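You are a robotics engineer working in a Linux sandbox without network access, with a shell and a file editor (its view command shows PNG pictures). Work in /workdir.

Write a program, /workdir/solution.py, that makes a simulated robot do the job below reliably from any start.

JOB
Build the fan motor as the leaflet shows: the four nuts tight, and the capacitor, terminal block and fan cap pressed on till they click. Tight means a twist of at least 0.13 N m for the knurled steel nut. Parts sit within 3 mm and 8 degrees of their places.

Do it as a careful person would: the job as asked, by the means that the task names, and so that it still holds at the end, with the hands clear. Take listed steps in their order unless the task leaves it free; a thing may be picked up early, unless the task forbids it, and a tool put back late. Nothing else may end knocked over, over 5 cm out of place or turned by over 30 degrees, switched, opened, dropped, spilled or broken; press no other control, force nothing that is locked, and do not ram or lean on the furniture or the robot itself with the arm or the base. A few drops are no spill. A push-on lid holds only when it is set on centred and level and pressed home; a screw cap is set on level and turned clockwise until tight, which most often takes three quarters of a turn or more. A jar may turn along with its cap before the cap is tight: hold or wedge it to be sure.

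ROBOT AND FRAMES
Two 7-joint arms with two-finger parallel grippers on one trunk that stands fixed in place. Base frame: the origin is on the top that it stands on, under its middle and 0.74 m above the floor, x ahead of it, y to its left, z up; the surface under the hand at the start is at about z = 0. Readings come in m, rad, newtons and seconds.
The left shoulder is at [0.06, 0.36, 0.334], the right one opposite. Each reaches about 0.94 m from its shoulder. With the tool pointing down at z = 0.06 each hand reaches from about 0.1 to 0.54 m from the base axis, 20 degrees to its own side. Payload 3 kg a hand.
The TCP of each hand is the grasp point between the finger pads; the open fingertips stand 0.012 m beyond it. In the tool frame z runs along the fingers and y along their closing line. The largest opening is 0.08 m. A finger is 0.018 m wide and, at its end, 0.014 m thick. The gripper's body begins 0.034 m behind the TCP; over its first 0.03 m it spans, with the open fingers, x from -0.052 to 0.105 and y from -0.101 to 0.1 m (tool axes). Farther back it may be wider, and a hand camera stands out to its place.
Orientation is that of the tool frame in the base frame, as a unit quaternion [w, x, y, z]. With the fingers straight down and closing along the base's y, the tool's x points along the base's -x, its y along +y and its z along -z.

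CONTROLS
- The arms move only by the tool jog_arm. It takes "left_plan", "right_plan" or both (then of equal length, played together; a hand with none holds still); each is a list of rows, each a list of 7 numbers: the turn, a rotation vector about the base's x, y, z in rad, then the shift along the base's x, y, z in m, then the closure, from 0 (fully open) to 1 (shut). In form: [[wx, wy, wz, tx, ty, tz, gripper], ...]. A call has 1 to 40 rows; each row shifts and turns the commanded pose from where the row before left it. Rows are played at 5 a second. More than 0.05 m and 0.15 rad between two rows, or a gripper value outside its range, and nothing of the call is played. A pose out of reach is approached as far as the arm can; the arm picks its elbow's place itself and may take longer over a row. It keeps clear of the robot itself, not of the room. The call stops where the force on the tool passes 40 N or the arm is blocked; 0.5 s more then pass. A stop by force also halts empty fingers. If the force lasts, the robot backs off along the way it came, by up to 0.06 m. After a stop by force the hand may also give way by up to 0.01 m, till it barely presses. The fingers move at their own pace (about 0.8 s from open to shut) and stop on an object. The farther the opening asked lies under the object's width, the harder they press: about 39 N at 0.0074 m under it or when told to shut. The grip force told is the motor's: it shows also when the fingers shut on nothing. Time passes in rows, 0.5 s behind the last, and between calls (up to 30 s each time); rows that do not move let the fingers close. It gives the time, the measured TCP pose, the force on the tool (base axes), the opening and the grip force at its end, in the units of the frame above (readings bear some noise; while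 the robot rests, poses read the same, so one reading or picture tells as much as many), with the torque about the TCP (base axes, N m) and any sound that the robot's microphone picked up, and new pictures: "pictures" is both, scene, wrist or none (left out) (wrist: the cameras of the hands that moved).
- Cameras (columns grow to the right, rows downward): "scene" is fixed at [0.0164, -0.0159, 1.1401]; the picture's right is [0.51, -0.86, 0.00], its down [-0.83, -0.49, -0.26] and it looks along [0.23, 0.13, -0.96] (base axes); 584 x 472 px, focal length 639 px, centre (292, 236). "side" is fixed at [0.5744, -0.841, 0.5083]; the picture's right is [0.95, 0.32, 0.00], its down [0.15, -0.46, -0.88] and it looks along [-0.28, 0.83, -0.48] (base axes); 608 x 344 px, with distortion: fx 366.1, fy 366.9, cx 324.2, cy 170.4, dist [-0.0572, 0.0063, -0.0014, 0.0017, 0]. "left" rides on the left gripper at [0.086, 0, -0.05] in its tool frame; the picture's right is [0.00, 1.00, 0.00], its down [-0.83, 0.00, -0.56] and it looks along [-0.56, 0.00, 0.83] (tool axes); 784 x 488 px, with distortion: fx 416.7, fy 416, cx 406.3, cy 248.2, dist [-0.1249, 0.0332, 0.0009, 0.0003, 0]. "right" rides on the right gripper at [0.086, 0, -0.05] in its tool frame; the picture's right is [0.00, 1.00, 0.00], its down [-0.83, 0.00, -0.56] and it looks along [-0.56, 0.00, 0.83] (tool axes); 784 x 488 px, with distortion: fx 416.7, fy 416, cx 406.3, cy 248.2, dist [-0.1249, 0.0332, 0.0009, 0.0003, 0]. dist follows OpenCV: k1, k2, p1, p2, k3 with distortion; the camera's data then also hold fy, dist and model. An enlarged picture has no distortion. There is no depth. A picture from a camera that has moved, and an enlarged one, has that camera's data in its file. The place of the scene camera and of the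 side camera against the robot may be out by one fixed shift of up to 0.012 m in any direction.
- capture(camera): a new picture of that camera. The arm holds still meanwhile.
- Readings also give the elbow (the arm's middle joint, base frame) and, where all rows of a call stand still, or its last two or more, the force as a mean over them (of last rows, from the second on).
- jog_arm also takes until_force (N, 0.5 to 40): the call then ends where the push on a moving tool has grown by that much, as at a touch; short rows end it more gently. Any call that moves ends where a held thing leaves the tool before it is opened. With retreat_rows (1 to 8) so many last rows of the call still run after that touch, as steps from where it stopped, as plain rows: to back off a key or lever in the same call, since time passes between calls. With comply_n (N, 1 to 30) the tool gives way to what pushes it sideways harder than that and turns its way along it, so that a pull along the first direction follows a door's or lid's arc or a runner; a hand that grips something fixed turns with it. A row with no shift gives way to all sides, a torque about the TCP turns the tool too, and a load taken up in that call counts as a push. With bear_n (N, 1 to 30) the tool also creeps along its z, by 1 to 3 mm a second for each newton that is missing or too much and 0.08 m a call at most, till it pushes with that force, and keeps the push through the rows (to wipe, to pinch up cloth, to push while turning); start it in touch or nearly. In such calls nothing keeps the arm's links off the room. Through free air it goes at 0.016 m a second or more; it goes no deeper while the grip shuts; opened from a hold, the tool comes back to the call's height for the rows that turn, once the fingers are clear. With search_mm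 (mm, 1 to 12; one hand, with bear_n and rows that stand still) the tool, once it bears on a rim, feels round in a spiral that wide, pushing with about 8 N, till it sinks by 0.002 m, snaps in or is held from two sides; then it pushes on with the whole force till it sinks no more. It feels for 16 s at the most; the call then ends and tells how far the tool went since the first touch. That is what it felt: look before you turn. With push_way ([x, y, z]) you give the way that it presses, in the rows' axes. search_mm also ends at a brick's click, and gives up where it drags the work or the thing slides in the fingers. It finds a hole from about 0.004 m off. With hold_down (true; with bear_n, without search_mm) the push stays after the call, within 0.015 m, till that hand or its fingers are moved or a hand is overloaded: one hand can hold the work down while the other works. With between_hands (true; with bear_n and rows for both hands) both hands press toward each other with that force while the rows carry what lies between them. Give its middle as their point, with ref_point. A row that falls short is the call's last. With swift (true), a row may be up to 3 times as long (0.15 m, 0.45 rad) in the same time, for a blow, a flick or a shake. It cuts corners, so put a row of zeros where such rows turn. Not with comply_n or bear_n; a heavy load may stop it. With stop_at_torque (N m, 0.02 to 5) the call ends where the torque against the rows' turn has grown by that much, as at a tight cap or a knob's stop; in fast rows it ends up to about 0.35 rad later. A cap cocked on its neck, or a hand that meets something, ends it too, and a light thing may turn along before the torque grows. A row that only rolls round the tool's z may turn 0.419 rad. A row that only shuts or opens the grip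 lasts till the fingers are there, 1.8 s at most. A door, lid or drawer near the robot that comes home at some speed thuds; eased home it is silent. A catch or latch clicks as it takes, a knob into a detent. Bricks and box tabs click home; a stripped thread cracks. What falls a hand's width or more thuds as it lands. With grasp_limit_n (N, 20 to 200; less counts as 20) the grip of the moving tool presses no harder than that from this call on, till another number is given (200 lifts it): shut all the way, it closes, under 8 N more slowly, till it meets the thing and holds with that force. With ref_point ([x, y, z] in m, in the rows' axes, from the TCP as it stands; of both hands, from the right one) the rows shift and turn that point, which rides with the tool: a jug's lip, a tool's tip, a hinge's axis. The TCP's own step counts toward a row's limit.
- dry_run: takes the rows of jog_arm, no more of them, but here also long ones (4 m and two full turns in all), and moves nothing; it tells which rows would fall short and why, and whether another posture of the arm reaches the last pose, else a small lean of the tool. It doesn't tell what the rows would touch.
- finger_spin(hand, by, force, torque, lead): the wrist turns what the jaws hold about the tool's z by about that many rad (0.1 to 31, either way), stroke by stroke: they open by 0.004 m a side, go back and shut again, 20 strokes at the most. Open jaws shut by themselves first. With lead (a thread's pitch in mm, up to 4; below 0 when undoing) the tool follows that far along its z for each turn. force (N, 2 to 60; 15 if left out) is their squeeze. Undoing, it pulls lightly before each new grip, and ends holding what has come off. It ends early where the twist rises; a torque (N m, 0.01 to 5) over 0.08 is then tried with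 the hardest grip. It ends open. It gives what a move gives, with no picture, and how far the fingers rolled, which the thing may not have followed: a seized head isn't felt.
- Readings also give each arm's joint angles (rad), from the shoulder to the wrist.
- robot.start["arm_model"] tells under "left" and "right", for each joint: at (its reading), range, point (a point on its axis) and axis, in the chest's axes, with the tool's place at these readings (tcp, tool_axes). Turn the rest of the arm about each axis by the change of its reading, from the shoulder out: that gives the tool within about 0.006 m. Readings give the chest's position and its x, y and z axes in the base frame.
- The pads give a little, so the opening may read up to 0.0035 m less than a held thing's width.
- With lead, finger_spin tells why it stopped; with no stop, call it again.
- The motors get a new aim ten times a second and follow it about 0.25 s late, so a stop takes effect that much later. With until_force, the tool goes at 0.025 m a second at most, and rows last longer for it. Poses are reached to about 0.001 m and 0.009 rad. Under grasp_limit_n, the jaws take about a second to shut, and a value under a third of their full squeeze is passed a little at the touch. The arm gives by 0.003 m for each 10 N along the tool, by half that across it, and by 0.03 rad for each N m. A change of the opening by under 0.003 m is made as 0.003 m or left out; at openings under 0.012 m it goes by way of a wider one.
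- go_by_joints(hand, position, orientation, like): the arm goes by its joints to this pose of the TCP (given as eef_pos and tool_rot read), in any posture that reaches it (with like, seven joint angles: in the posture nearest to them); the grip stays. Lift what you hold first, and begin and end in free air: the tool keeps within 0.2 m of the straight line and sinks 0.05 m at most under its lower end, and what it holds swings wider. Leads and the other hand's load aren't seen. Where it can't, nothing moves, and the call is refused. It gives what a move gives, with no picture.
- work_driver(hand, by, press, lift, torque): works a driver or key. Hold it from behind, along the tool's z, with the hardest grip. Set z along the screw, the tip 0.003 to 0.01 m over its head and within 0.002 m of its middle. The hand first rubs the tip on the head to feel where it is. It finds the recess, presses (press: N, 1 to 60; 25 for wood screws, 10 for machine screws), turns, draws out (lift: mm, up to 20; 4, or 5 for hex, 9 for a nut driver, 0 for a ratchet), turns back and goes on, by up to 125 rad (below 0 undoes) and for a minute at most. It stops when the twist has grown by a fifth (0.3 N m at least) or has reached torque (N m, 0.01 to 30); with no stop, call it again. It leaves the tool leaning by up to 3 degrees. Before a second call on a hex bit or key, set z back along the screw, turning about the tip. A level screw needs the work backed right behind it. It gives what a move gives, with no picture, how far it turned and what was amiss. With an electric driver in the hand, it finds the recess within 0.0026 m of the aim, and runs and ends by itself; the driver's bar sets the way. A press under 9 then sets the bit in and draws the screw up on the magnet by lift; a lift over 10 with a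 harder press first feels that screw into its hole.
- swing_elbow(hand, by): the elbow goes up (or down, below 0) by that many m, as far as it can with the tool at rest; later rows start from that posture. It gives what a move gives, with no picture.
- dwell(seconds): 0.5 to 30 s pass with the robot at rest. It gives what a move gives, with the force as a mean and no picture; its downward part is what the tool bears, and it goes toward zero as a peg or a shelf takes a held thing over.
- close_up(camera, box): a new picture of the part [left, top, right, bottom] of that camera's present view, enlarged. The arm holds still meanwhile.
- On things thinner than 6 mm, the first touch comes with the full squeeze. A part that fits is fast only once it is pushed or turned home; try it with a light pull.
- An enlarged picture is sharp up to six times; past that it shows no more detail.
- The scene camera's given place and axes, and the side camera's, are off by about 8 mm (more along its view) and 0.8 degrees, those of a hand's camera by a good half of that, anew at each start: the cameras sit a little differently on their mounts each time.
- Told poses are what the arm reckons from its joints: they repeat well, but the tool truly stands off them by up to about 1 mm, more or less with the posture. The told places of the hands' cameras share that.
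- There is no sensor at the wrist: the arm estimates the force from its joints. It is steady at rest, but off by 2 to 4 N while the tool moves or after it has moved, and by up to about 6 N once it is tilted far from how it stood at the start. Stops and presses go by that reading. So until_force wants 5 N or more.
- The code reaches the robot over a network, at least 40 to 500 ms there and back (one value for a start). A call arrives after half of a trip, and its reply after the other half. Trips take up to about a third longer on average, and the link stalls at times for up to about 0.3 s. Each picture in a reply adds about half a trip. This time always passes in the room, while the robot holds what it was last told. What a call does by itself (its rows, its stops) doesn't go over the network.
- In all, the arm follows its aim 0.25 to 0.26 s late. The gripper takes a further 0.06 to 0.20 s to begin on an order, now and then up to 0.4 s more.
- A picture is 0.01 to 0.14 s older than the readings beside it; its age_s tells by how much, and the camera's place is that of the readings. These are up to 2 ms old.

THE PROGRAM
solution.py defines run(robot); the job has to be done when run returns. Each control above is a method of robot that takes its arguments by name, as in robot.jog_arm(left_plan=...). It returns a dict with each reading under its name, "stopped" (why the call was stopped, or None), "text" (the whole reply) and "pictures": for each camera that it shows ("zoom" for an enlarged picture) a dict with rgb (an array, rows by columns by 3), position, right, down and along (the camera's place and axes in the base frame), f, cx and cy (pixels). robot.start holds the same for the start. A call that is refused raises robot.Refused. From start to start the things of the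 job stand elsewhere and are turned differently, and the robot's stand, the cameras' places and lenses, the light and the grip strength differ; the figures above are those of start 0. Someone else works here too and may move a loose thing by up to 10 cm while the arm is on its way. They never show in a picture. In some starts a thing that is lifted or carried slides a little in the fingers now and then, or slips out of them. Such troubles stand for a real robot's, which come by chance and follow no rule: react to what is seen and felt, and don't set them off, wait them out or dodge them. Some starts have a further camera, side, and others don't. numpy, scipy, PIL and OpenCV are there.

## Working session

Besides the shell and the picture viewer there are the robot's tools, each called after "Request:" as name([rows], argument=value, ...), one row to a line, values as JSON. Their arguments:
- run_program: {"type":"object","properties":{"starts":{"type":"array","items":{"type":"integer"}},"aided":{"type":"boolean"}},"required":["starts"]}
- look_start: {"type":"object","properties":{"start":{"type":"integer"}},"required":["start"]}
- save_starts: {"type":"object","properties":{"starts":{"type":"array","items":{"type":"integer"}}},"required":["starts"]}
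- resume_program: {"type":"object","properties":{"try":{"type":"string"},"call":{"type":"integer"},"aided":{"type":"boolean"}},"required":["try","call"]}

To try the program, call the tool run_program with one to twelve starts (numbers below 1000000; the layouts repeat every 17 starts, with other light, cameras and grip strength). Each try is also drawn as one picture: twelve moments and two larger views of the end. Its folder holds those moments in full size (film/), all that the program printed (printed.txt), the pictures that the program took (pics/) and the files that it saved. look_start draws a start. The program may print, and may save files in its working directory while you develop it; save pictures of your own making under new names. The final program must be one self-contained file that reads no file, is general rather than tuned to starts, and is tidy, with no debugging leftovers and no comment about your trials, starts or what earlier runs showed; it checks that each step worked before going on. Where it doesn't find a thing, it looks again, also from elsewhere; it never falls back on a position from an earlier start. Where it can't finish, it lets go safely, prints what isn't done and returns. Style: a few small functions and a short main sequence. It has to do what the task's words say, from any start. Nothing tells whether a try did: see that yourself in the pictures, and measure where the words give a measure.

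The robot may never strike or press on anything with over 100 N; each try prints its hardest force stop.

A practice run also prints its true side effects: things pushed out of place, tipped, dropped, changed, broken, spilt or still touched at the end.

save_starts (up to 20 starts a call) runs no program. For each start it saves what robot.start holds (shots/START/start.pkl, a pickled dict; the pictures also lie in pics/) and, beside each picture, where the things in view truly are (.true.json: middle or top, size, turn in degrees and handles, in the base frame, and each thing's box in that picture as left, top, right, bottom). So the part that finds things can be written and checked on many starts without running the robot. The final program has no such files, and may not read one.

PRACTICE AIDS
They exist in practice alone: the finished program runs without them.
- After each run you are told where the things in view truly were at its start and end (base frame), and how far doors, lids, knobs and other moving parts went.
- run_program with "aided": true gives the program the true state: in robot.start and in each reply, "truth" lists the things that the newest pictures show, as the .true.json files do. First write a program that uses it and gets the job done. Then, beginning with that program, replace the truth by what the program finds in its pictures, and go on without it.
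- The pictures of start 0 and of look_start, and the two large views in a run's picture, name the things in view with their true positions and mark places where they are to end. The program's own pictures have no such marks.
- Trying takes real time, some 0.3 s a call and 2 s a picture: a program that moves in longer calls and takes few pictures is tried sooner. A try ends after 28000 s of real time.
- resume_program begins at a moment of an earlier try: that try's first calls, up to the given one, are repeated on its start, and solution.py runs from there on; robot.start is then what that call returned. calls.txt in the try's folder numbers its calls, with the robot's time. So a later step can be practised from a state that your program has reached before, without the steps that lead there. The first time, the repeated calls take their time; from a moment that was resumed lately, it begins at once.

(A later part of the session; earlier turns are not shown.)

```bash
cd /workdir && sed -n '/STEP 11 nut/,/^\[402 /p' runs/026_start24/log.txt | grep -v held | cut -c1-240;  sed -n '/STEP 16/,/^\[700 /p' runs/026_start24/log.txt | cut -c1-240
```

```text
[337 989s cpu181 w2673] STEP 11 nut
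[345 1005s cpu187 w2703] PICK right nut [ 275.13 -367.94   18.92] top [ 275.12 -369.54  115.  ] tool [  275.13  -368.42    29.91 -2864.4   1186.62    25.83] [-1.58  0.22  1.66  2.79  2.67 -0.4   1.3 ]
[346 1005s cpu187 w2705]   see recognise nut fit 0.88 like 0.75 clear 1.0 [ 275.24 -367.52    6.55   13.65  -10.31 -200.25] ERR[0.2 0.4 0.1]t0
[348 1007s cpu187 w2709]   see refine nut fit 0.81 like 0.79 clear 1.0 [ 274.83 -367.63    5.88    3.35   -3.46 -200.27] d [-0.36 -0.05 -0.67] ERR[-0.2  0.3 -0.6]t0
[350 1011s cpu187 w2717]   see refine nut fit 0.0 like 0.02 clear 1.0 [ 274.97 -367.56    6.07   13.69   -6.54 -200.26] d [0.12 0.01 0.19] ERR[-44.1  66.4  -0.4]t0
[350 1011s cpu187 w2717] TROUBLE the nut is not where it was in advance take_part pick refine
[354 1028s cpu193 w2746] PICK right nut [ 274.8  -367.65   12.38] top [ 274.8  -367.65  115.  ] tool [  274.8   -367.65    23.38 -3058.12   719.37    -0.  ] [-1.52  0.18  1.65  2.79  2.67 -0.41  1.02]
[355 1028s cpu193 w2747]   see recognise nut fit 0.04 like 0.05 clear 1.0 [ 257.84 -373.99   13.16  -45.19  449.59 -196.85] ERR[-58.3  60.    6. ]t0
[355 1028s cpu193 w2747] TROUBLE the nut is gone from its place in build advance take_part pick
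[358 1033s cpu193 w2755] FIND nut [ 274.8  -367.65   12.38]
[366 1043s cpu193 w2778]   cand nut 0.78@[ 319. -435.    9.]
[368 1056s cpu202 w2801] PICK right nut [ 319.11 -434.62    9.34] top [ 365.12 -443.69  210.  ] tool [ 318.95 -434.26   20.33 1555.99 2695.06  -33.85] [-1.15 -0.9   1.04  2.89  0.88  1.01  0.16]
[369 1056s cpu202 w2803]   see recognise nut fit 0.72 like 0.84 clear 1.0 [ 319.46 -437.35    4.1  -230.38    4.35   -0.73] ERR[ 0.5 -1.9 -2.6]t0
[371 1058s cpu202 w2807]   see refine nut fit 0.28 like 0.58 clear 1.0 [ 319.07 -437.      5.55 -215.27   28.58   -3.52] d [-0.24  0.26  1.47] ERR[ 0.3 -1.6 -1.1]t0
[371 1058s cpu202 w2807] TROUBLE the nut is not where it was in advance take_part pick refine
[373 1062s cpu202 w2813]    > jog_arm {'until_force': 12} right hand out of reach, approached as far as the arm can: row 9 (row 9: the arm would meet the robot's body; short by 0.005 m and 0.0 rad)
[382 1084s cpu209 w2853] PICK left nut [ 319.49 -435.87   10.43] top [ 320.12 -403.13  210.  ] tool [ 319.54 -433.36   21.14 2888.54  379.21  -50.31] [ 0.6   1.32  1.33  1.07 -1.24  1.26 -1.25]
[383 1084s cpu209 w2855]   see recognise nut fit 0.92 like 0.79 clear 1.0 [ 318.89 -433.38    4.43   -6.16    0.16   -0.28] ERR[-0.1  0.7 -2.1]t0
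[384 1085s cpu210 w2857]    > jog_arm  left hand out of reach, approached as far as the arm can: row 2 (row 2: the arm would meet the other arm; short by 0.012 m and 0.017 rad)
[385 1086s cpu210 w2859]    > jog_arm  left hand out of reach, approached as far as the arm can: row 1 (row 1: the arm would meet the other arm; short by 0.023 m and 0.035 rad)
[385 1086s cpu210 w2859] TROUBLE the left hand fell short in advance take_part pick move
[388 1088s cpu215 w2875]    > REFUSED go_by_joints it found no way there; nothing moved
[395 1108s cpu218 w2901] PICK right nut [ 318.89 -433.34   10.93] top [ 367.02 -446.1   210.  ] tool [ 318.89 -433.28   21.93 2716.37 1567.78   -5.04] [-1.18 -0.87  1.04  2.87  0.87  1.03  1.19]
[396 1108s cpu218 w2902]   see recognise nut fit 0.95 like 0.77 clear 1.0 [ 319.19 -433.97    5.91   -3.87   -2.92  199.72] ERR[ 0.2  0.  -0.6]t0
[398 1110s cpu218 w2907]   see refine nut fit 0.84 like 0.76 clear 1.0 [ 318.96 -433.98    6.34    3.3   -12.69  199.77] d [-0.29 -0.06  0.43] ERR[-0.1 -0.  -0.2]t0
[400 1113s cpu218 w2913]   see refine nut fit 0.48 like 0.62 clear 1.0 [ 319.39 -433.61    6.69   11.59   -0.54  199.78] d [0.51 0.32 0.36] ERR[0.4 0.3 0.2]t0
[401 1115s cpu218 w2915]   gripped nut 16.5 want 17.98 N 41.5 [-3.4  0.9  1.4]
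[403 1118s cpu219 w2924] INSTALL right nut (-69, 34, 73)
[408 1127s cpu220 w2954]   see check_load nut fit 0.8 like 0.6 clear 0.92 [ 406.19  -30.33  192.64    3.83   -4.52 1484.02] d [ 0.45 -0.64 -0.48] ERR[ 0.2 -0.4 -0.9]t0
[409 1127s cpu220 w2957]   see check_base base fit 0.9 like 0.55 clear 0.49 [  365.06   -95.77    -0.26     0.89     1.31 -1660.37] d [-0.12  0.1  -0.26] ERR[ 0.1  0.2 -0.3]t0
[411 1129s cpu220 w2963]   see check_load nut fit 0.73 like 0.59 clear 0.92 [ 404.97  -31.14   90.56    1.51   -0.73 1483.34] d [ 0.57 -0.78 -0.61] ERR[-0.  -0.1  0.1]t0
[412 1129s cpu220 w2966]   see check_base base fit 0.7 like 0.2 clear 0.27 [  365.04   -95.98    -0.58     0.2      0.69 -1660.47] d [-0.01 -0.23 -0.58] ERR[ 0.1 -0.  -0.6]t0
[413 1132s cpu220 w2975]    > jog_arm {'until_force': 7} stopped in row 8 (right hand): 
[413 1132s cpu220 w2975]      at [405.3 -31.   94.6] [-0.8  0.7  1.1] [0.06, 0.04, 0.06] gap 16.5
[413 1132s cpu220 w2975]   lowered [-0.25 -0.33  0.05] [-0.8  0.7  1.1] [ 0.83  0.25 -0.06  2.48  0.06  0.42  1.59] ''
[414 1133s cpu221 w2979]   let go 24.6 [-0.2  1.   0.2] ''
[415 1195s cpu221 w3171]    > finger_spin {'by': 16, 'force': 35, 'torque': 0.17} fingers rolled: 16.005
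[415 1195s cpu221 w3171]    > finger_spin {'by': 16, 'force': 35, 'torque': 0.17} strokes: 6
[415 1195s cpu221 w3171]      at [405.2 -31.3  92.5] [-0.6  1.4 -0.4] [-0.08, -0.02, 0.01] gap 26.7
[416 1255s cpu221 w3402]    > finger_spin {'by': 16, 'force': 35, 'torque': 0.17} fingers rolled: 16.005
[416 1255s cpu221 w3402]    > finger_spin {'by': 16, 'force': 35, 'torque': 0.17} strokes: 6
[416 1255s cpu221 w3402]      at [405.2 -30.9  90.5] [-2.   1.2  1.4] [-0.06, -0.1, -0.04] gap 27.0
[417 1291s cpu221 w3552]    > finger_spin {'by': 16, 'force': 35, 'torque': 0.17} fingers rolled: 5.603
[417 1291s cpu221 w3552]    > finger_spin {'by': 16, 'force': 35, 'torque': 0.17} strokes: 4
[417 1291s cpu221 w3552]    > finger_spin {'by': 16, 'force': 35, 'torque': 0.17} stopped: the twist at the wrist rose to the torque asked for
[417 1291s cpu221 w3552]      at [405.  -30.8  89.9] [-1.   1.6 -0.3] [-0.21, -0.12, -0.02] gap 27.6
[418 1315s cpu221 w3657]    > finger_spin {'by': 16, 'force': 35, 'torque': 0.17} fingers rolled: 1.065
[418 1315s cpu221 w3657]    > finger_spin {'by': 16, 'force': 35, 'torque': 0.17} strokes: 3
[418 1315s cpu221 w3657]    > finger_spin {'by': 16, 'force': 35, 'torque': 0.17} stopped: the twist at the wrist rose to the torque asked for
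[418 1315s cpu221 w3657]      at [405.2 -31.   90. ] [ 0.  -0.6  0.4] [0.08, 0.1, 0.0] gap 27.0
[419 1325s cpu221 w3716]    > finger_spin {'by': 2, 'force': 60, 'torque': 0.3} fingers rolled: 2.007
[419 1325s cpu221 w3716]    > finger_spin {'by': 2, 'force': 60, 'torque': 0.3} strokes: 2
[419 1325s cpu221 w3716]      at [405.5 -31.1  89.8] [-1.9  0.7  1. ] [0.01, -0.11, -0.06] gap 27.9
[421 1326s cpu221 w3721]   proud nut 0.61 fit 0.91 like 0.71 clear 1.0 [-0.17 -0.07  0.43  9.6  -6.53  0.01] ERR[ 0.1  0.7 -0. ]t0
[422 1328s cpu221 w3724] STEP 12 nut
[426 1342s cpu227 w3750] PICK left nut [ 116.79 -224.97    6.63] top [ 139.83 -190.64  210.  ] tool [ 114.77 -229.     19.93 2557.02 1482.19 -451.26] [ 0.89  0.13  0.52  2.35  0.37  0.46 -1.02]
[427 1342s cpu228 w3752]   see recognise nut fit 0.91 like 0.78 clear 1.0 [ 116.65 -225.06   -0.93    7.39   -2.04  199.94] ERR[-0.4  0.9 -1.4]t0
[429 1344s cpu228 w3757]   see refine nut fit 0.81 like 0.73 clear 1.0 [ 116.83 -225.06   -0.83    2.25   -6.53  199.91] d [0.15 0.03 0.1 ] ERR[-0.2  0.9 -1.3]t0
[431 1348s cpu228 w3764]   see refine nut fit 0.48 like 0.5 clear 1.0 [ 116.73 -225.06   -0.85    2.67   -0.1   199.91] d [-0.06 -0.01 -0.02] ERR[-0.3  0.9 -1.4]t0
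[432 1349s cpu228 w3766]   gripped nut 16.8 want 17.91 N 40.5 [-1.2  0.1  0.2]
[434 1354s cpu228 w3777] SET left
[438 1361s cpu229 w3802]   see check_load nut fit 0.7 like 0.66 clear 1.0 [  206.41   -78.77    50.      -0.43    13.86 -2093.33] d [-0.11  0.14 -0.09] ERR[-0.5  0.2 -0.5]t0
[440 1367s cpu229 w3816]    > jog_arm {'until_force': 6} stopped in row 15 (left hand): 
[440 1367s cpu229 w3816]      at [204.8 -75.1  19.6] [-0.7  0.7  0.4] [-0.26, -0.12, -0.1] gap 16.8
[443 1371s cpu229 w3825]   set down [207.18 -79.13   5.93] [-0. -0.  1.]
[444 1378s cpu235 w3842] PICK left nut [207.18 -79.13   5.93] top [207.18 -79.13 210.  ] tool [  207.18   -79.13    16.93 -3034.57   813.03     0.  ] [ 1.08 -0.06  0.17  2.5   0.01  0.71 -2.42]
[445 1378s cpu235 w3844]   see recognise nut fit 0.92 like 0.74 clear 1.0 [  206.56   -78.39    -1.      -7.3      1.44 -1894.33] ERR[-0.4  0.6 -1.5]t0
[447 1380s cpu235 w3848]   see refine nut fit 0.85 like 0.8 clear 1.0 [  206.39   -78.79    -1.35     1.42     9.51 -1894.38] d [-0.18 -0.46 -0.35] ERR[-0.6  0.2 -1.9]t0
[449 1384s cpu236 w3856]   see refine nut fit 0.77 like 0.73 clear 1.0 [  206.68   -78.97    -1.       1.66     0.9  -1894.4 ] d [ 0.26 -0.14  0.35] ERR[-0.3  0.  -1.5]t0
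[450 1385s cpu236 w3859]   gripped nut 16.8 want 17.97 N 41.1 [-0.5 -0.9  1.4]
[452 1389s cpu236 w3869] INSTALL left nut (-1, -34, 73)
[454 1391s cpu237 w3878]   see check_load nut fit 0.8 like 0.77 clear 0.92 [  330.7    -91.88   192.71    -6.34     6.28 -1137.34] d [-0.04 -0.03 -0.11] ERR[-0.2  0.1 -0.8]t0
[455 1391s cpu237 w3881]   see check_base base fit 0.89 like 0.66 clear 0.54 [  365.25   -95.5     -0.25     0.59     0.46 -1661.12] d [ 0.21  0.46 -0.25] ERR[ 0.2  0.5 -0.3]t0
[457 1393s cpu237 w3887]   see check_load nut fit 0.79 like 0.78 clear 0.92 [  330.91   -91.66    90.25     3.62    10.3  -1139.13] d [-0.07 -0.03 -0.13] ERR[-0.1  0.3 -1.3]t0
[458 1393s cpu237 w3890]   see check_base base fit 0.81 like 0.59 clear 0.48 [  365.2    -95.55    -0.6      1.       1.03 -1661.83] d [-0.06 -0.1  -0.6 ] ERR[ 0.2  0.4 -0.6]t0
[459 1396s cpu237 w3901]    > jog_arm {'until_force': 7} stopped in row 8 (left hand): 
[459 1396s cpu237 w3901]      at [330.3 -92.1  94.3] [-2.2 -0.7  1.6] [0.03, 0.19, -0.13] gap 16.8
[459 1396s cpu237 w3901]   lowered [-0.05 -0.35 -0.22] [-2.2 -0.7  1.6] [ 1.    0.35  0.03  2.3  -0.02  0.49 -1.93] ''
[460 1398s cpu237 w3906]   let go 24.9 [ 0.5  0.2 -0.1] ''
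[461 1458s cpu237 w4124]    > finger_spin {'by': 16, 'force': 35, 'torque': 0.17} fingers rolled: 16.005
[461 1458s cpu237 w4124]    > finger_spin {'by': 16, 'force': 35, 'torque': 0.17} strokes: 7
[461 1458s cpu237 w4124]      at [330.3 -91.5  92.4] [-0.1 -1.4  0.7] [0.01, -0.08, -0.13] gap 27.9
[462 1518s cpu237 w4355]    > finger_spin {'by': 16, 'force': 35, 'torque': 0.17} fingers rolled: 16.005
[462 1518s cpu237 w4355]    > finger_spin {'by': 16, 'force': 35, 'torque': 0.17} strokes: 7
[462 1518s cpu237 w4355]      at [329.5 -90.7  89.3] [-0.3  0.3  0.2] [-0.04, -0.27, -0.13] gap 27.9
[463 1555s cpu237 w4478]    > finger_spin {'by': 16, 'force': 35, 'torque': 0.17} fingers rolled: 6.423
[463 1555s cpu237 w4478]    > finger_spin {'by': 16, 'force': 35, 'torque': 0.17} strokes: 4
[463 1555s cpu237 w4478]    > finger_spin {'by': 16, 'force': 35, 'torque': 0.17} stopped: the twist at the wrist rose to the torque asked for
[463 1555s cpu237 w4478]      at [330.  -90.7  88.4] [-1.2 -0.5 -1.6] [-0.07, -0.17, 0.15] gap 27.9
[464 1566s cpu238 w4515]    > finger_spin {'by': 16, 'force': 35, 'torque': 0.17} fingers rolled: 0.035
[464 1566s cpu238 w4515]    > finger_spin {'by': 16, 'force': 35, 'torque': 0.17} strokes: 2
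[464 1566s cpu238 w4515]    > finger_spin {'by': 16, 'force': 35, 'torque': 0.17} stopped: the twist at the wrist rose to the torque asked for
[464 1566s cpu238 w4515]      at [329.7 -90.7  88.2] [-0.7  1.2  0.5] [-0.39, -0.18, 0.24] gap 27.9
[465 1583s cpu238 w4566]    > finger_spin {'by': 2, 'force': 60, 'torque': 0.3} fingers rolled: 2.007
[465 1583s cpu238 w4566]    > finger_spin {'by': 2, 'force': 60, 'torque': 0.3} strokes: 3
[465 1583s cpu238 w4566]      at [329.5 -90.1  88.5] [ 0.3  1.1 -0.4] [-0.22, 0.02, -0.14] gap 27.9
[467 1585s cpu238 w4570]   proud nut 2.88 fit 0.71 like 0.78 clear 0.98 [  0.21  -0.44   2.43  22.27 -20.35  -0.01] ERR[ 2.4 -0.6 -0.1]t0
[467 1585s cpu238 w4570] MEND nut 2.88
[470 1621s cpu238 w4658]    > finger_spin {'by': 16, 'force': 35, 'torque': 0.17} fingers rolled: 1.553
[470 1621s cpu238 w4658]    > finger_spin {'by': 16, 'force': 35, 'torque': 0.17} strokes: 4
[470 1621s cpu238 w4658]    > finger_spin {'by': 16, 'force': 35, 'torque': 0.17} stopped: the twist at the wrist rose to the torque asked for
[470 1621s cpu238 w4658]      at [330.3 -90.5  93.5] [-0.9  0.3 -0.1] [-0.26, -0.13, 0.09] gap 26.7
[471 1636s cpu238 w4701]    > finger_spin {'by': 16, 'force': 35, 'torque': 0.17} fingers rolled: 0.646
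[471 1636s cpu238 w4701]    > finger_spin {'by': 16, 'force': 35, 'torque': 0.17} strokes: 2
[471 1636s cpu238 w4701]    > finger_spin {'by': 16, 'force': 35, 'torque': 0.17} stopped: the twist at the wrist rose to the torque asked for
[471 1636s cpu238 w4701]      at [330.8 -90.8  93.6] [ 0.4 -1.  -0.2] [0.05, 0.02, -0.07] gap 26.7
[472 1652s cpu238 w4750]    > finger_spin {'by': 16, 'force': 35, 'torque': 0.17} fingers rolled: 0.646
[472 1652s cpu238 w4750]    > finger_spin {'by': 16, 'force': 35, 'torque': 0.17} strokes: 2
[472 1652s cpu238 w4750]    > finger_spin {'by': 16, 'force': 35, 'torque': 0.17} stopped: the twist at the wrist rose to the torque asked for
[472 1652s cpu238 w4750]      at [329.8 -90.9  94.2] [0.2 0.5 0.1] [-0.1, -0.06, 0.08] gap 27.6
[473 1664s cpu238 w4782]    > finger_spin {'by': 16, 'force': 35, 'torque': 0.17} fingers rolled: 0.017
[473 1664s cpu238 w4782]    > finger_spin {'by': 16, 'force': 35, 'torque': 0.17} strokes: 2
[473 1664s cpu238 w4782]    > finger_spin {'by': 16, 'force': 35, 'torque': 0.17} stopped: the twist at the wrist rose to the torque asked for
[473 1664s cpu238 w4782]      at [330.2 -90.9  94.1] [-0.2  1.4  0.8] [-0.26, 0.1, 0.1] gap 27.6
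[474 1680s cpu238 w4824]    > finger_spin {'by': 16, 'force': 35, 'torque': 0.17} fingers rolled: 0.908
[474 1680s cpu238 w4824]    > finger_spin {'by': 16, 'force': 35, 'torque': 0.17} strokes: 2
[474 1680s cpu238 w4824]    > finger_spin {'by': 16, 'force': 35, 'torque': 0.17} stopped: the twist at the wrist rose to the torque asked for
[474 1680s cpu238 w4824]      at [329.6 -90.7  94.6] [ 0.4 -0.7 -0.5] [0.04, -0.04, 0.12] gap 27.6
[475 1694s cpu238 w4869]    > finger_spin {'by': 16, 'force': 35, 'torque': 0.17} fingers rolled: 0.75
[475 1694s cpu238 w4869]    > finger_spin {'by': 16, 'force': 35, 'torque': 0.17} strokes: 2
[475 1694s cpu238 w4869]    > finger_spin {'by': 16, 'force': 35, 'torque': 0.17} stopped: the twist at the wrist rose to the torque asked for
[475 1694s cpu238 w4869]      at [329.5 -90.6  94.6] [-0.4 -0.1  1.4] [-0.12, -0.19, -0.08] gap 26.7
[476 1706s cpu238 w4899]    > finger_spin {'by': 16, 'force': 35, 'torque': 0.17} fingers rolled: 0.035
[476 1706s cpu238 w4899]    > finger_spin {'by': 16, 'force': 35, 'torque': 0.17} strokes: 2
[476 1706s cpu238 w4899]    > finger_spin {'by': 16, 'force': 35, 'torque': 0.17} stopped: the twist at the wrist rose to the torque asked for
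[476 1706s cpu238 w4899]      at [329.5 -90.7  94.4] [ 0.5 -0.1 -0.1] [-0.17, 0.16, -0.06] gap 27.6
[477 1721s cpu238 w4955]    > finger_spin {'by': 16, 'force': 35, 'torque': 0.17} fingers rolled: 0.855
< truncated lines 128-252 >
...w7239]   see recognise block fit 0.88 like 0.91 clear 1.0 [  204.89   -83.94     7.83   -11.21 -2213.19 -2225.01] 
[535 2372s cpu257 w7243]   see refine block fit 0.53 like 0.88 clear 1.0 [  204.76   -84.26     7.66   -19.2  -2231.62 -2209.85] d [-0.08 -0.32 -0.32] 
[537 2376s cpu257 w7250]   see refine block fit 0.77 like 0.69 clear 1.0 [  205.09   -85.15     7.15    38.22 -2227.22 -2199.52] d [-0.01 -0.9  -0.54] 
[538 2378s cpu257 w7254]   gripped block 26.1 want 26.4 N 41.1 [-0.6 -0.5  1.4]
[540 2382s cpu257 w7264] SET right
[544 2391s cpu259 w7293]   see check_load block fit 0.85 like 0.65 clear 1.0 [204.87 -80.98  50.41  58.98   1.62  -3.11] d [ 0.05 -0.51 -0.51] 
[546 2396s cpu259 w7305]    > jog_arm {'until_force': 6} stopped in row 14 (right hand): 
[546 2396s cpu259 w7305]      at [205.5 -74.9  19.6] [-0.6 -0.7  2.1] [0.14, -0.03, -0.18] gap 26.1
[549 2401s cpu259 w7312]   set down [205.48 -82.97  10.36] [-0.  0.  1.]
[553 2412s cpu260 w7328] PICK left block [205.48 -82.97  10.36] top [205.48 -82.97 210.  ] tool [  205.48   -82.97    22.41     7.37 -3141.58    -0.  ] [ 1.04 -0.06  0.22  2.49  0.02  0.71  1.25]
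[554 2412s cpu260 w7329]   see recognise block fit 0.93 like 0.88 clear 1.0 [205.57 -81.42  -1.29  -7.66   7.8   -2.34] 
[556 2414s cpu260 w7333]   see refine block fit 0.58 like 0.89 clear 1.0 [205.12 -81.39   0.16  -1.25   5.44   0.73] d [-0.48 -0.03  1.45] 
[558 2417s cpu260 w7339]   see refine block fit 0.69 like 0.85 clear 1.0 [205.66 -81.41  -0.71  -6.2   -5.69  -0.54] d [ 0.43  0.02 -0.87] 
[559 2418s cpu260 w7342]   gripped block 13.5 want 14.8 N 41.2 [ 0.9 -1.1  2. ]
[561 2422s cpu260 w7349] INSTALL left block (62, -28, 14.8)
[564 2430s cpu261 w7370]   see check_load block fit 0.7 like 0.76 clear 0.8 [ 331.54 -153.27  188.15    2.03   -5.18 1483.43] d [-0.02 -0.13  0.01] 
[565 2430s cpu261 w7372]   see check_base base fit 0.35 like 0.4 clear 0.5 [  359.94   -93.28     0.79     0.14     0.23 -1665.9 ] d [-5.25  2.26  0.79] ERR[-0.1  1.7  0.8]t0
[567 2433s cpu261 w7379]   see check_load block fit 0.75 like 0.74 clear 0.8 [ 325.93 -152.79   31.1    -5.09   -3.76 1473.02] d [-0.   -0.3   0.08] 
[568 2433s cpu261 w7382]   see check_base base fit 0.59 like 0.33 clear 0.35 [  356.88   -94.82    -1.46     0.08     0.16 -1672.43] d [-3.06 -1.55 -1.46] ERR[-3.1  0.2 -1.5]t0
[569 2436s cpu261 w7388]    > jog_arm {'until_force': 7} stopped in row 8 (left hand): 
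[569 2436s cpu261 w7388]      at [ 323.6 -153.9   43.9] [-0.4  0.   1.6] [-0.18, -0.18, 0.06] gap 13.5
[570 2437s cpu261 w7393]      at [ 323.8 -153.8   43.6] [-1.1  2.5  8.6] [-0.06, -0.15, 0.12] gap 13.5
[571 2442s cpu261 w7414]    > jog_arm {'bear_n': 10, 'search_mm': 3} the left tool went since the first touch: [-0.0006, 0.0025, -0.0059]
[571 2442s cpu261 w7414]      at [ 323.4 -151.5   37.7] [-1.6  0.2  2.4] [-0.32, -0.14, -0.09] gap 13.5
[571 2442s cpu261 w7414]   lowered [0.78 2.59 2.07] [-1.6  0.2  2.4] [ 0.36  0.77  0.7   2.05 -0.87  0.62 -3.18] ''
[572 2443s cpu261 w7422]      at [ 323.4 -151.9   37.4] [-3.1  4.  11.4] [-0.21, -0.09, -0.07] gap 13.5
[573 2445s cpu261 w7430]      at [ 323.4 -152.    37.3] [-3.9  5.9 16.2] [-0.18, -0.08, -0.09] gap 13.5
[574 2446s cpu261 w7438]    > jog_arm {'bear_n': 22} heard: snap
[574 2446s cpu261 w7438]      at [ 323.3 -151.9   36.4] [-4.9  7.4 21.5] [-0.01, 0.02, 0.01] gap 13.5
[575 2448s cpu261 w7444]   let go 17.7 [-1.1  0.5  1. ] 'snap'
[578 2451s cpu261 w7450]   proud block 3.23 fit 0.69 like 0.81 clear 0.98 [ 0.12  0.15  2.86 -6.38 23.92  0.06] 
[578 2451s cpu261 w7450] MEND block 3.23
[581 2458s cpu261 w7462]    > jog_arm {'until_force': 7} stopped in row 19 (left hand): 
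[581 2458s cpu261 w7462]      at [ 323.  -154.3   47.4] [ 0.8 -0.1  2.8] [-0.23, 0.05, 0.01] gap 9.3
[582 2464s cpu261 w7491]    > jog_arm {'bear_n': 10, 'search_mm': 2} the left tool went since the first touch: [0.0038, -0.0005, 0.0001]
[582 2464s cpu261 w7491]    > jog_arm {'bear_n': 10, 'search_mm': 2} stopped in row 2 (left hand): the force on the tool passed its limit at 40 N (the readings are from after the stop); the commanded pose is now the measured one
[582 2464s cpu261 w7491]      at [ 327.5 -155.5   47.3] [0.9 0.7 0.9] [-0.4, 0.0, 0.13] gap 9.3
[584 2466s cpu262 w7496]   proud block 3.18 fit 0.62 like 0.82 clear 0.98 [  0.2    0.09   2.84 -11.45  19.06   1.19] 
[584 2466s cpu262 w7496] MEND block 3.18
[587 2473s cpu262 w7508]    > jog_arm {'until_force': 7} stopped in row 19 (left hand): 
[587 2473s cpu262 w7508]      at [ 324.  -152.8   47.5] [ 0.2 -0.1  2. ] [-0.17, 0.03, 0.09] gap 9.3
[588 2490s cpu262 w7589]    > jog_arm {'bear_n': 10, 'search_mm': 2} the left tool went since the first touch: [0.0001, -0.0002, 0.0]
[588 2490s cpu262 w7589]      at [ 324.1 -153.1   47.4] [3.  4.4 8.8] [-0.18, -0.04, 0.04] gap 9.0
[590 2493s cpu262 w7596] STEP 14 capacitor
[594 2507s cpu266 w7620] PICK right capacitor [ 127.83 -494.71   12.07] top [ 257.5 -529.5  210. ] tool [  133.99  -496.36    17.03  -307.08 -2329.81  -128.98] [ 0.26 -0.24 -0.81  2.61 -0.32  1.51 -0.05]
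[595 2507s cpu267 w7622]   see recognise capacitor fit 0.95 like 0.78 clear 1.0 [  151.84  -501.16    14.38 -2042.21    69.66  1949.4 ] ERR[1.2 1.2 0.9]t90
[597 2510s cpu267 w7627]   see refine capacitor fit 0.6 like 0.74 clear 1.0 [  150.86  -500.88    11.86 -2023.48    66.94  1966.82] d [-1.    0.22 -2.08] ERR[ 0.2  1.4 -1.2]t90
[599 2514s cpu267 w7635]   see refine capacitor fit 0.84 like 0.59 clear 0.82 [  150.66  -501.45    11.72 -2013.17    66.56  1975.27] d [-0.2  -0.57  0.09] ERR[-0.   0.8 -1.1]t90
[600 2515s cpu267 w7637]   gripped capacitor 24.0 want 24.82 N 40.4 [-0.5  1.6  0.1]
[602 2519s cpu267 w7646] SET right
[606 2537s cpu279 w7699]   see check_load capacitor fit 0.91 like 0.51 clear 0.81 [  208.51  -149.06    63.09 -2133.46  -209.89  2102.46] d [ 0.12 -0.12 -0.14] ERR[ 0.  -0.  -1.3]t91
[611 2548s cpu279 w7719]   set down [ 183.08 -150.77   11.47] [-0.98 -0.19  0.  ]
[620 2562s cpu282 w7744] PICK right capacitor [ 183.08 -150.77   11.47] top [ 151.77 -150.74  115.  ] tool [ 169.58 -150.76   17.      1.   2621.59   -0.27] [-0.05 -0.73  1.54  2.83 -2.49 -0.36 -2.26]
[621 2562s cpu282 w7746]   see recognise capacitor fit 0.85 like 0.87 clear 1.0 [  208.81  -153.33    11.99 -1855.41  -619.43  1849.  ] ERR[ 0.3 -0.3 -1.1]t90
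[623 2563s cpu282 w7750]   see refine capacitor fit 0.75 like 0.87 clear 1.0 [  207.89  -153.33    12.68 -1852.38  -617.77  1851.  ] d [-0.92  0.02  0.76] ERR[-0.6 -0.3 -0.3]t90
[625 2567s cpu282 w7759]   see refine capacitor fit 0.49 like 0.76 clear 1.0 [  208.16  -153.33    12.59 -1856.07  -618.29  1847.66] d [ 0.27  0.01 -0.17] ERR[-0.3 -0.3 -0.5]t90
[626 2569s cpu282 w7762]   gripped capacitor 23.7 want 25.0 N 41.2 [-1.7  0.6  3. ]
[628 2572s cpu282 w7770] SET right
[635 2583s cpu284 w7801]   see check_load capacitor fit 0.83 like 0.69 clear 0.98 [  252.81   -34.5     49.22    -3.15   -22.62 -1691.69] d [ 0.52 -0.62 -1.6 ] ERR[ 0.5 -1.1 -1.3]t0
[637 2588s cpu284 w7812]    > jog_arm {'until_force': 6} stopped in row 14 (right hand): 
[637 2588s cpu284 w7812]      at [249.6 -30.8  38.9] [-2.2  0.5  3.7] [0.3, 0.05, -0.02] gap 23.7
[640 2593s cpu284 w7819]   set down [252.25 -35.16  23.11] [0. 0. 1.]
[642 2599s cpu287 w7832] PICK right capacitor [252.25 -35.16  23.11] top [252.25 -35.16 210.  ] tool [  252.25   -35.16    44.61   216.25 -3134.14     0.  ] [ 1.01 -0.31  0.03  2.76  0.02  0.69  0.89]
[643 2599s cpu287 w7834]   see recognise capacitor fit 0.87 like 0.88 clear 1.0 [  251.01   -32.88     0.33     0.76     2.33 -1494.82] ERR[ 0.   0.1 -0.2]t0
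[645 2601s cpu287 w7838]   see refine capacitor fit 0.87 like 0.87 clear 1.0 [  251.3    -33.19     0.24     2.28     1.25 -1494.82] d [ 0.25 -0.32 -0.09] ERR[ 0.3 -0.2 -0.3]t0
[647 2605s cpu287 w7846]   see refine capacitor fit 0.52 like 0.75 clear 1.0 [  251.43   -33.21    -0.04     2.23     1.9  -1494.81] d [ 0.14 -0.03 -0.28] ERR[ 0.4 -0.3 -0.5]t0
[648 2607s cpu287 w7850]   gripped capacitor 23.7 want 25.0 N 41.1 [-2.1  1.2  3.7]
[650 2610s cpu288 w7860] INSTALL right capacitor (62, 24, 12)
[652 2615s cpu289 w7873]   see check_load capacitor fit 0.85 like 0.66 clear 0.99 [ 374.95 -158.64  163.61    0.5     1.96 -106.68] d [ 0.09  0.35 -0.4 ] ERR[-0.   0.3  0.1]t0
[653 2615s cpu289 w7876]   see check_base base fit 0.7 like 0.37 clear 0.43 [  357.73   -95.51    -0.11     0.03     0.01 -1683.71] d [ 0.85 -0.69 -0.11] ERR[-2.3 -0.5 -0.1]t0
[655 2617s cpu289 w7884]   see check_load capacitor fit 0.84 like 0.64 clear 0.99 [ 374.69 -159.07   31.78   -2.36    4.49 -107.08] d [ 0.13  0.3  -0.36] ERR[-0.2 -0.  -0.7]t0
[656 2617s cpu289 w7888]   see check_base base fit 0.61 like 0.24 clear 0.27 [  358.37   -95.18     0.64    -0.4      0.34 -1698.2 ] d [0.66 0.33 0.64] ERR[-1.6 -0.2  0.6]t0
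[657 2620s cpu289 w7900]    > jog_arm {'until_force': 7} stopped in row 9 (right hand): 
[657 2620s cpu289 w7900]      at [ 374.9 -159.4   68.7] [-2.7  0.1  1.9] [0.04, -0.16, -0.08] gap 23.7
[658 2622s cpu289 w7906]      at [ 374.5 -159.8   67.4] [-1.8 -2.6  4.8] [0.0, -0.28, -0.05] gap 23.7
[658 2622s cpu289 w7906]   lowered [ 0.05 -0.47  7.9 ] [-1.8 -2.6  4.8] [ 0.55  0.15  0.01  2.79 -0.04  0.21 -0.84] ''
[659 2623s cpu289 w7915]      at [ 374.6 -159.5   63.3] [-2.1 -2.   9.1] [-0.1, -0.29, 0.04] gap 23.7
[660 2625s cpu289 w7924]    > jog_arm {'bear_n': 17} heard: snap
[660 2625s cpu289 w7924]      at [ 374.8 -159.8   58.4] [-2.9  1.1 11. ] [-0.16, -0.01, 0.02] gap 23.7
[661 2626s cpu289 w7930]   let go 27.6 [-0.4  1.9  1.3] 'snap'
[663 2628s cpu290 w7935]   proud capacitor -0.68 fit 0.83 like 0.72 clear 0.93 [ 0.11 -0.3  -0.78 -5.99  3.68 -0.  ] ERR[0.3 0.3 1.1]t0
[664 2630s cpu290 w7938] STEP 15 fan
[668 2643s cpu295 w7962] PICK right fan [ 230.85 -575.08    7.  ] top [ 262.18 -613.42  210.  ] tool [ 230.87 -574.99   22.   3040.7   769.51   -4.52] [-1.82 -0.86  1.05  2.86  0.88  1.02  1.12]
[669 2643s cpu295 w7964]   see recognise fan fit 0.97 like 0.82 clear 1.0 [ 231.55 -575.62    0.32    2.05   -0.94  -30.52] ERR[-0.5  0.4  0.3]t0
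[671 2645s cpu296 w7969]   see refine fan fit 0.92 like 0.78 clear 1.0 [ 231.31 -575.6    -0.01    2.13   -1.81  -31.07] d [-0.25  0.02 -0.34] ERR[-0.7  0.4 -0. ]t0
[673 2648s cpu296 w7976]   see refine fan fit 0.89 like 0.67 clear 0.98 [ 231.15 -575.62   -0.14    1.18   -4.15  -31.54] d [-0.17 -0.01 -0.12] ERR[-0.9  0.4 -0.1]t0
[674 2650s cpu296 w7978]   gripped fan 20.4 want 22.0 N 41.0 [-2.2  0.1  1.6]
[676 2654s cpu296 w7988] INSTALL right fan (-35, 0, 94)
[681 2662s cpu296 w8009]   see check_load fan fit 0.81 like 0.55 clear 0.78 [  363.33   -59.38   187.28    -4.       5.49 -2956.11] d [ 0.23  0.03 -0.25] ERR[ 1.4  0.6 -0.7]t0
[682 2662s cpu296 w8011]   see check_base base fit 0.56 like 0.37 clear 0.4 [  359.52   -94.89     0.72    -0.1      0.15 -1706.97] d [1.15 0.29 0.72] ERR[-0.5  0.1  0.7]t0
[684 2664s cpu296 w8016]   see check_load fan fit 0.82 like 0.57 clear 0.77 [  365.25   -60.54   127.13    -2.67     4.76 -2957.  ] d [ 0.21  0.08 -0.24] ERR[ 1.3  0.4 -0.9]t0
[685 2664s cpu297 w8019]   see check_base base fit 0.81 like 0.35 clear 0.37 [  360.2    -95.09     0.15     0.03     0.75 -1715.27] d [ 0.7  -0.22  0.15] ERR[ 0.2 -0.1  0.1]t0
[686 2669s cpu297 w8038]   lowered [-0.4  -0.45 -0.99] [-0.1 -0.6  1.4] [ 0.7   0.09  0.07  2.63 -0.02  0.43  0.1 ] ''
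[687 2670s cpu297 w8043]   let go 24.3 [-0.2 -0.6  1.5] ''
[689 2672s cpu297 w8048]   proud fan -0.12 fit 0.83 like 0.76 clear 0.98 [-0.09  0.31 -0.14  1.15  0.44 -0.46] ERR[1.3 0.5 0.2]t0
[690 2674s cpu297 w8050] STEP 16 cap
[693 2684s cpu302 w8068] PICK right cap [ 174.89 -375.7     9.07] top [ 206.49 -394.01  115.  ] tool [  177.07  -376.98    22.85  -605.76 -2263.47  -262.83] [ 1.55  0.58 -1.69  2.92  0.65  1.35 -0.41]
[694 2684s cpu302 w8070]   see recognise cap fit 0.94 like 0.9 clear 1.0 [ 174.79 -375.82   -1.      3.26    5.58  -99.99] ERR[-199.2 -215.8  -30. ]t0
[694 2684s cpu302 w8070] TROUBLE the cap needs another approach in advance take_part pick aim
[697 2689s cpu306 w8082] TROUBLE the cap is out of reach in run build advance take_part
[699 2695s cpu310 w8093] TROUBLE the cap is out of reach in run build advance take_part
[701 2700s cpu314 w8104] TROUBLE the cap is out of reach in run build advance take_part
[703 2706s cpu318 w8114] TROUBLE the cap is out of reach in run build advance take_part
[705 2712s cpu321 w8126] TROUBLE the cap is out of reach in run build advance take_part
[707 2717s cpu325 w8137] TROUBLE the cap is out of reach in run build advance take_part
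[709 2722s cpu329 w8147] TROUBLE the cap is out of reach in run build advance take_part
[711 2728s cpu334 w8159] TROUBLE the cap is out of reach in run build advance take_part
[713 2734s cpu338 w8169] TROUBLE the cap is out of reach in run build advance take_part
[715 2740s cpu342 w8180] TROUBLE the cap is out of reach in run build advance take_part
[717 2746s cpu346 w8192] TROUBLE the cap is out of reach in run build advance take_part
[719 2752s cpu350 w8205] TROUBLE the cap is out of reach in run build advance take_part
[721 2758s cpu355 w8217] TROUBLE the cap is out of reach in run build advance take_part
[723 2764s cpu355 w8224] TROUBLE the cap is out of reach in <module> run run build
[690 2674s cpu297 w8050] STEP 16 cap
[693 2684s cpu302 w8068] PICK right cap [ 174.89 -375.7     9.07] top [ 206.49 -394.01  115.  ] tool [  177.07  -376.98    22.85  -605.76 -2263.47  -262.83] [ 1.55  0.58 -1.69  2.92  0.65  1.35 -0.41]
[694 2684s cpu302 w8070]   see recognise cap fit 0.94 like 0.9 clear 1.0 [ 174.79 -375.82   -1.      3.26    5.58  -99.99] ERR[-199.2 -215.8  -30. ]t0
[694 2684s cpu302 w8070] TROUBLE the cap needs another approach in advance take_part pick aim
[697 2689s cpu306 w8082] TROUBLE the cap is out of reach in run build advance take_part
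[699 2695s cpu310 w8093] TROUBLE the cap is out of reach in run build advance take_part
[701 2700s cpu314 w8104] TROUBLE the cap is out of reach in run build advance take_part
[703 2706s cpu318 w8114] TROUBLE the cap is out of reach in run build advance take_part
[705 2712s cpu321 w8126] TROUBLE the cap is out of reach in run build advance take_part
[707 2717s cpu325 w8137] TROUBLE the cap is out of reach in run build advance take_part
[709 2722s cpu329 w8147] TROUBLE the cap is out of reach in run build advance take_part
[711 2728s cpu334 w8159] TROUBLE the cap is out of reach in run build advance take_part
[713 2734s cpu338 w8169] TROUBLE the cap is out of reach in run build advance take_part
[715 2740s cpu342 w8180] TROUBLE the cap is out of reach in run build advance take_part
[717 2746s cpu346 w8192] TROUBLE the cap is out of reach in run build advance take_part
[719 2752s cpu350 w8205] TROUBLE the cap is out of reach in run build advance take_part
[721 2758s cpu355 w8217] TROUBLE the cap is out of reach in run build advance take_part
[723 2764s cpu355 w8224] TROUBLE the cap is out of reach in <module> run run build
```

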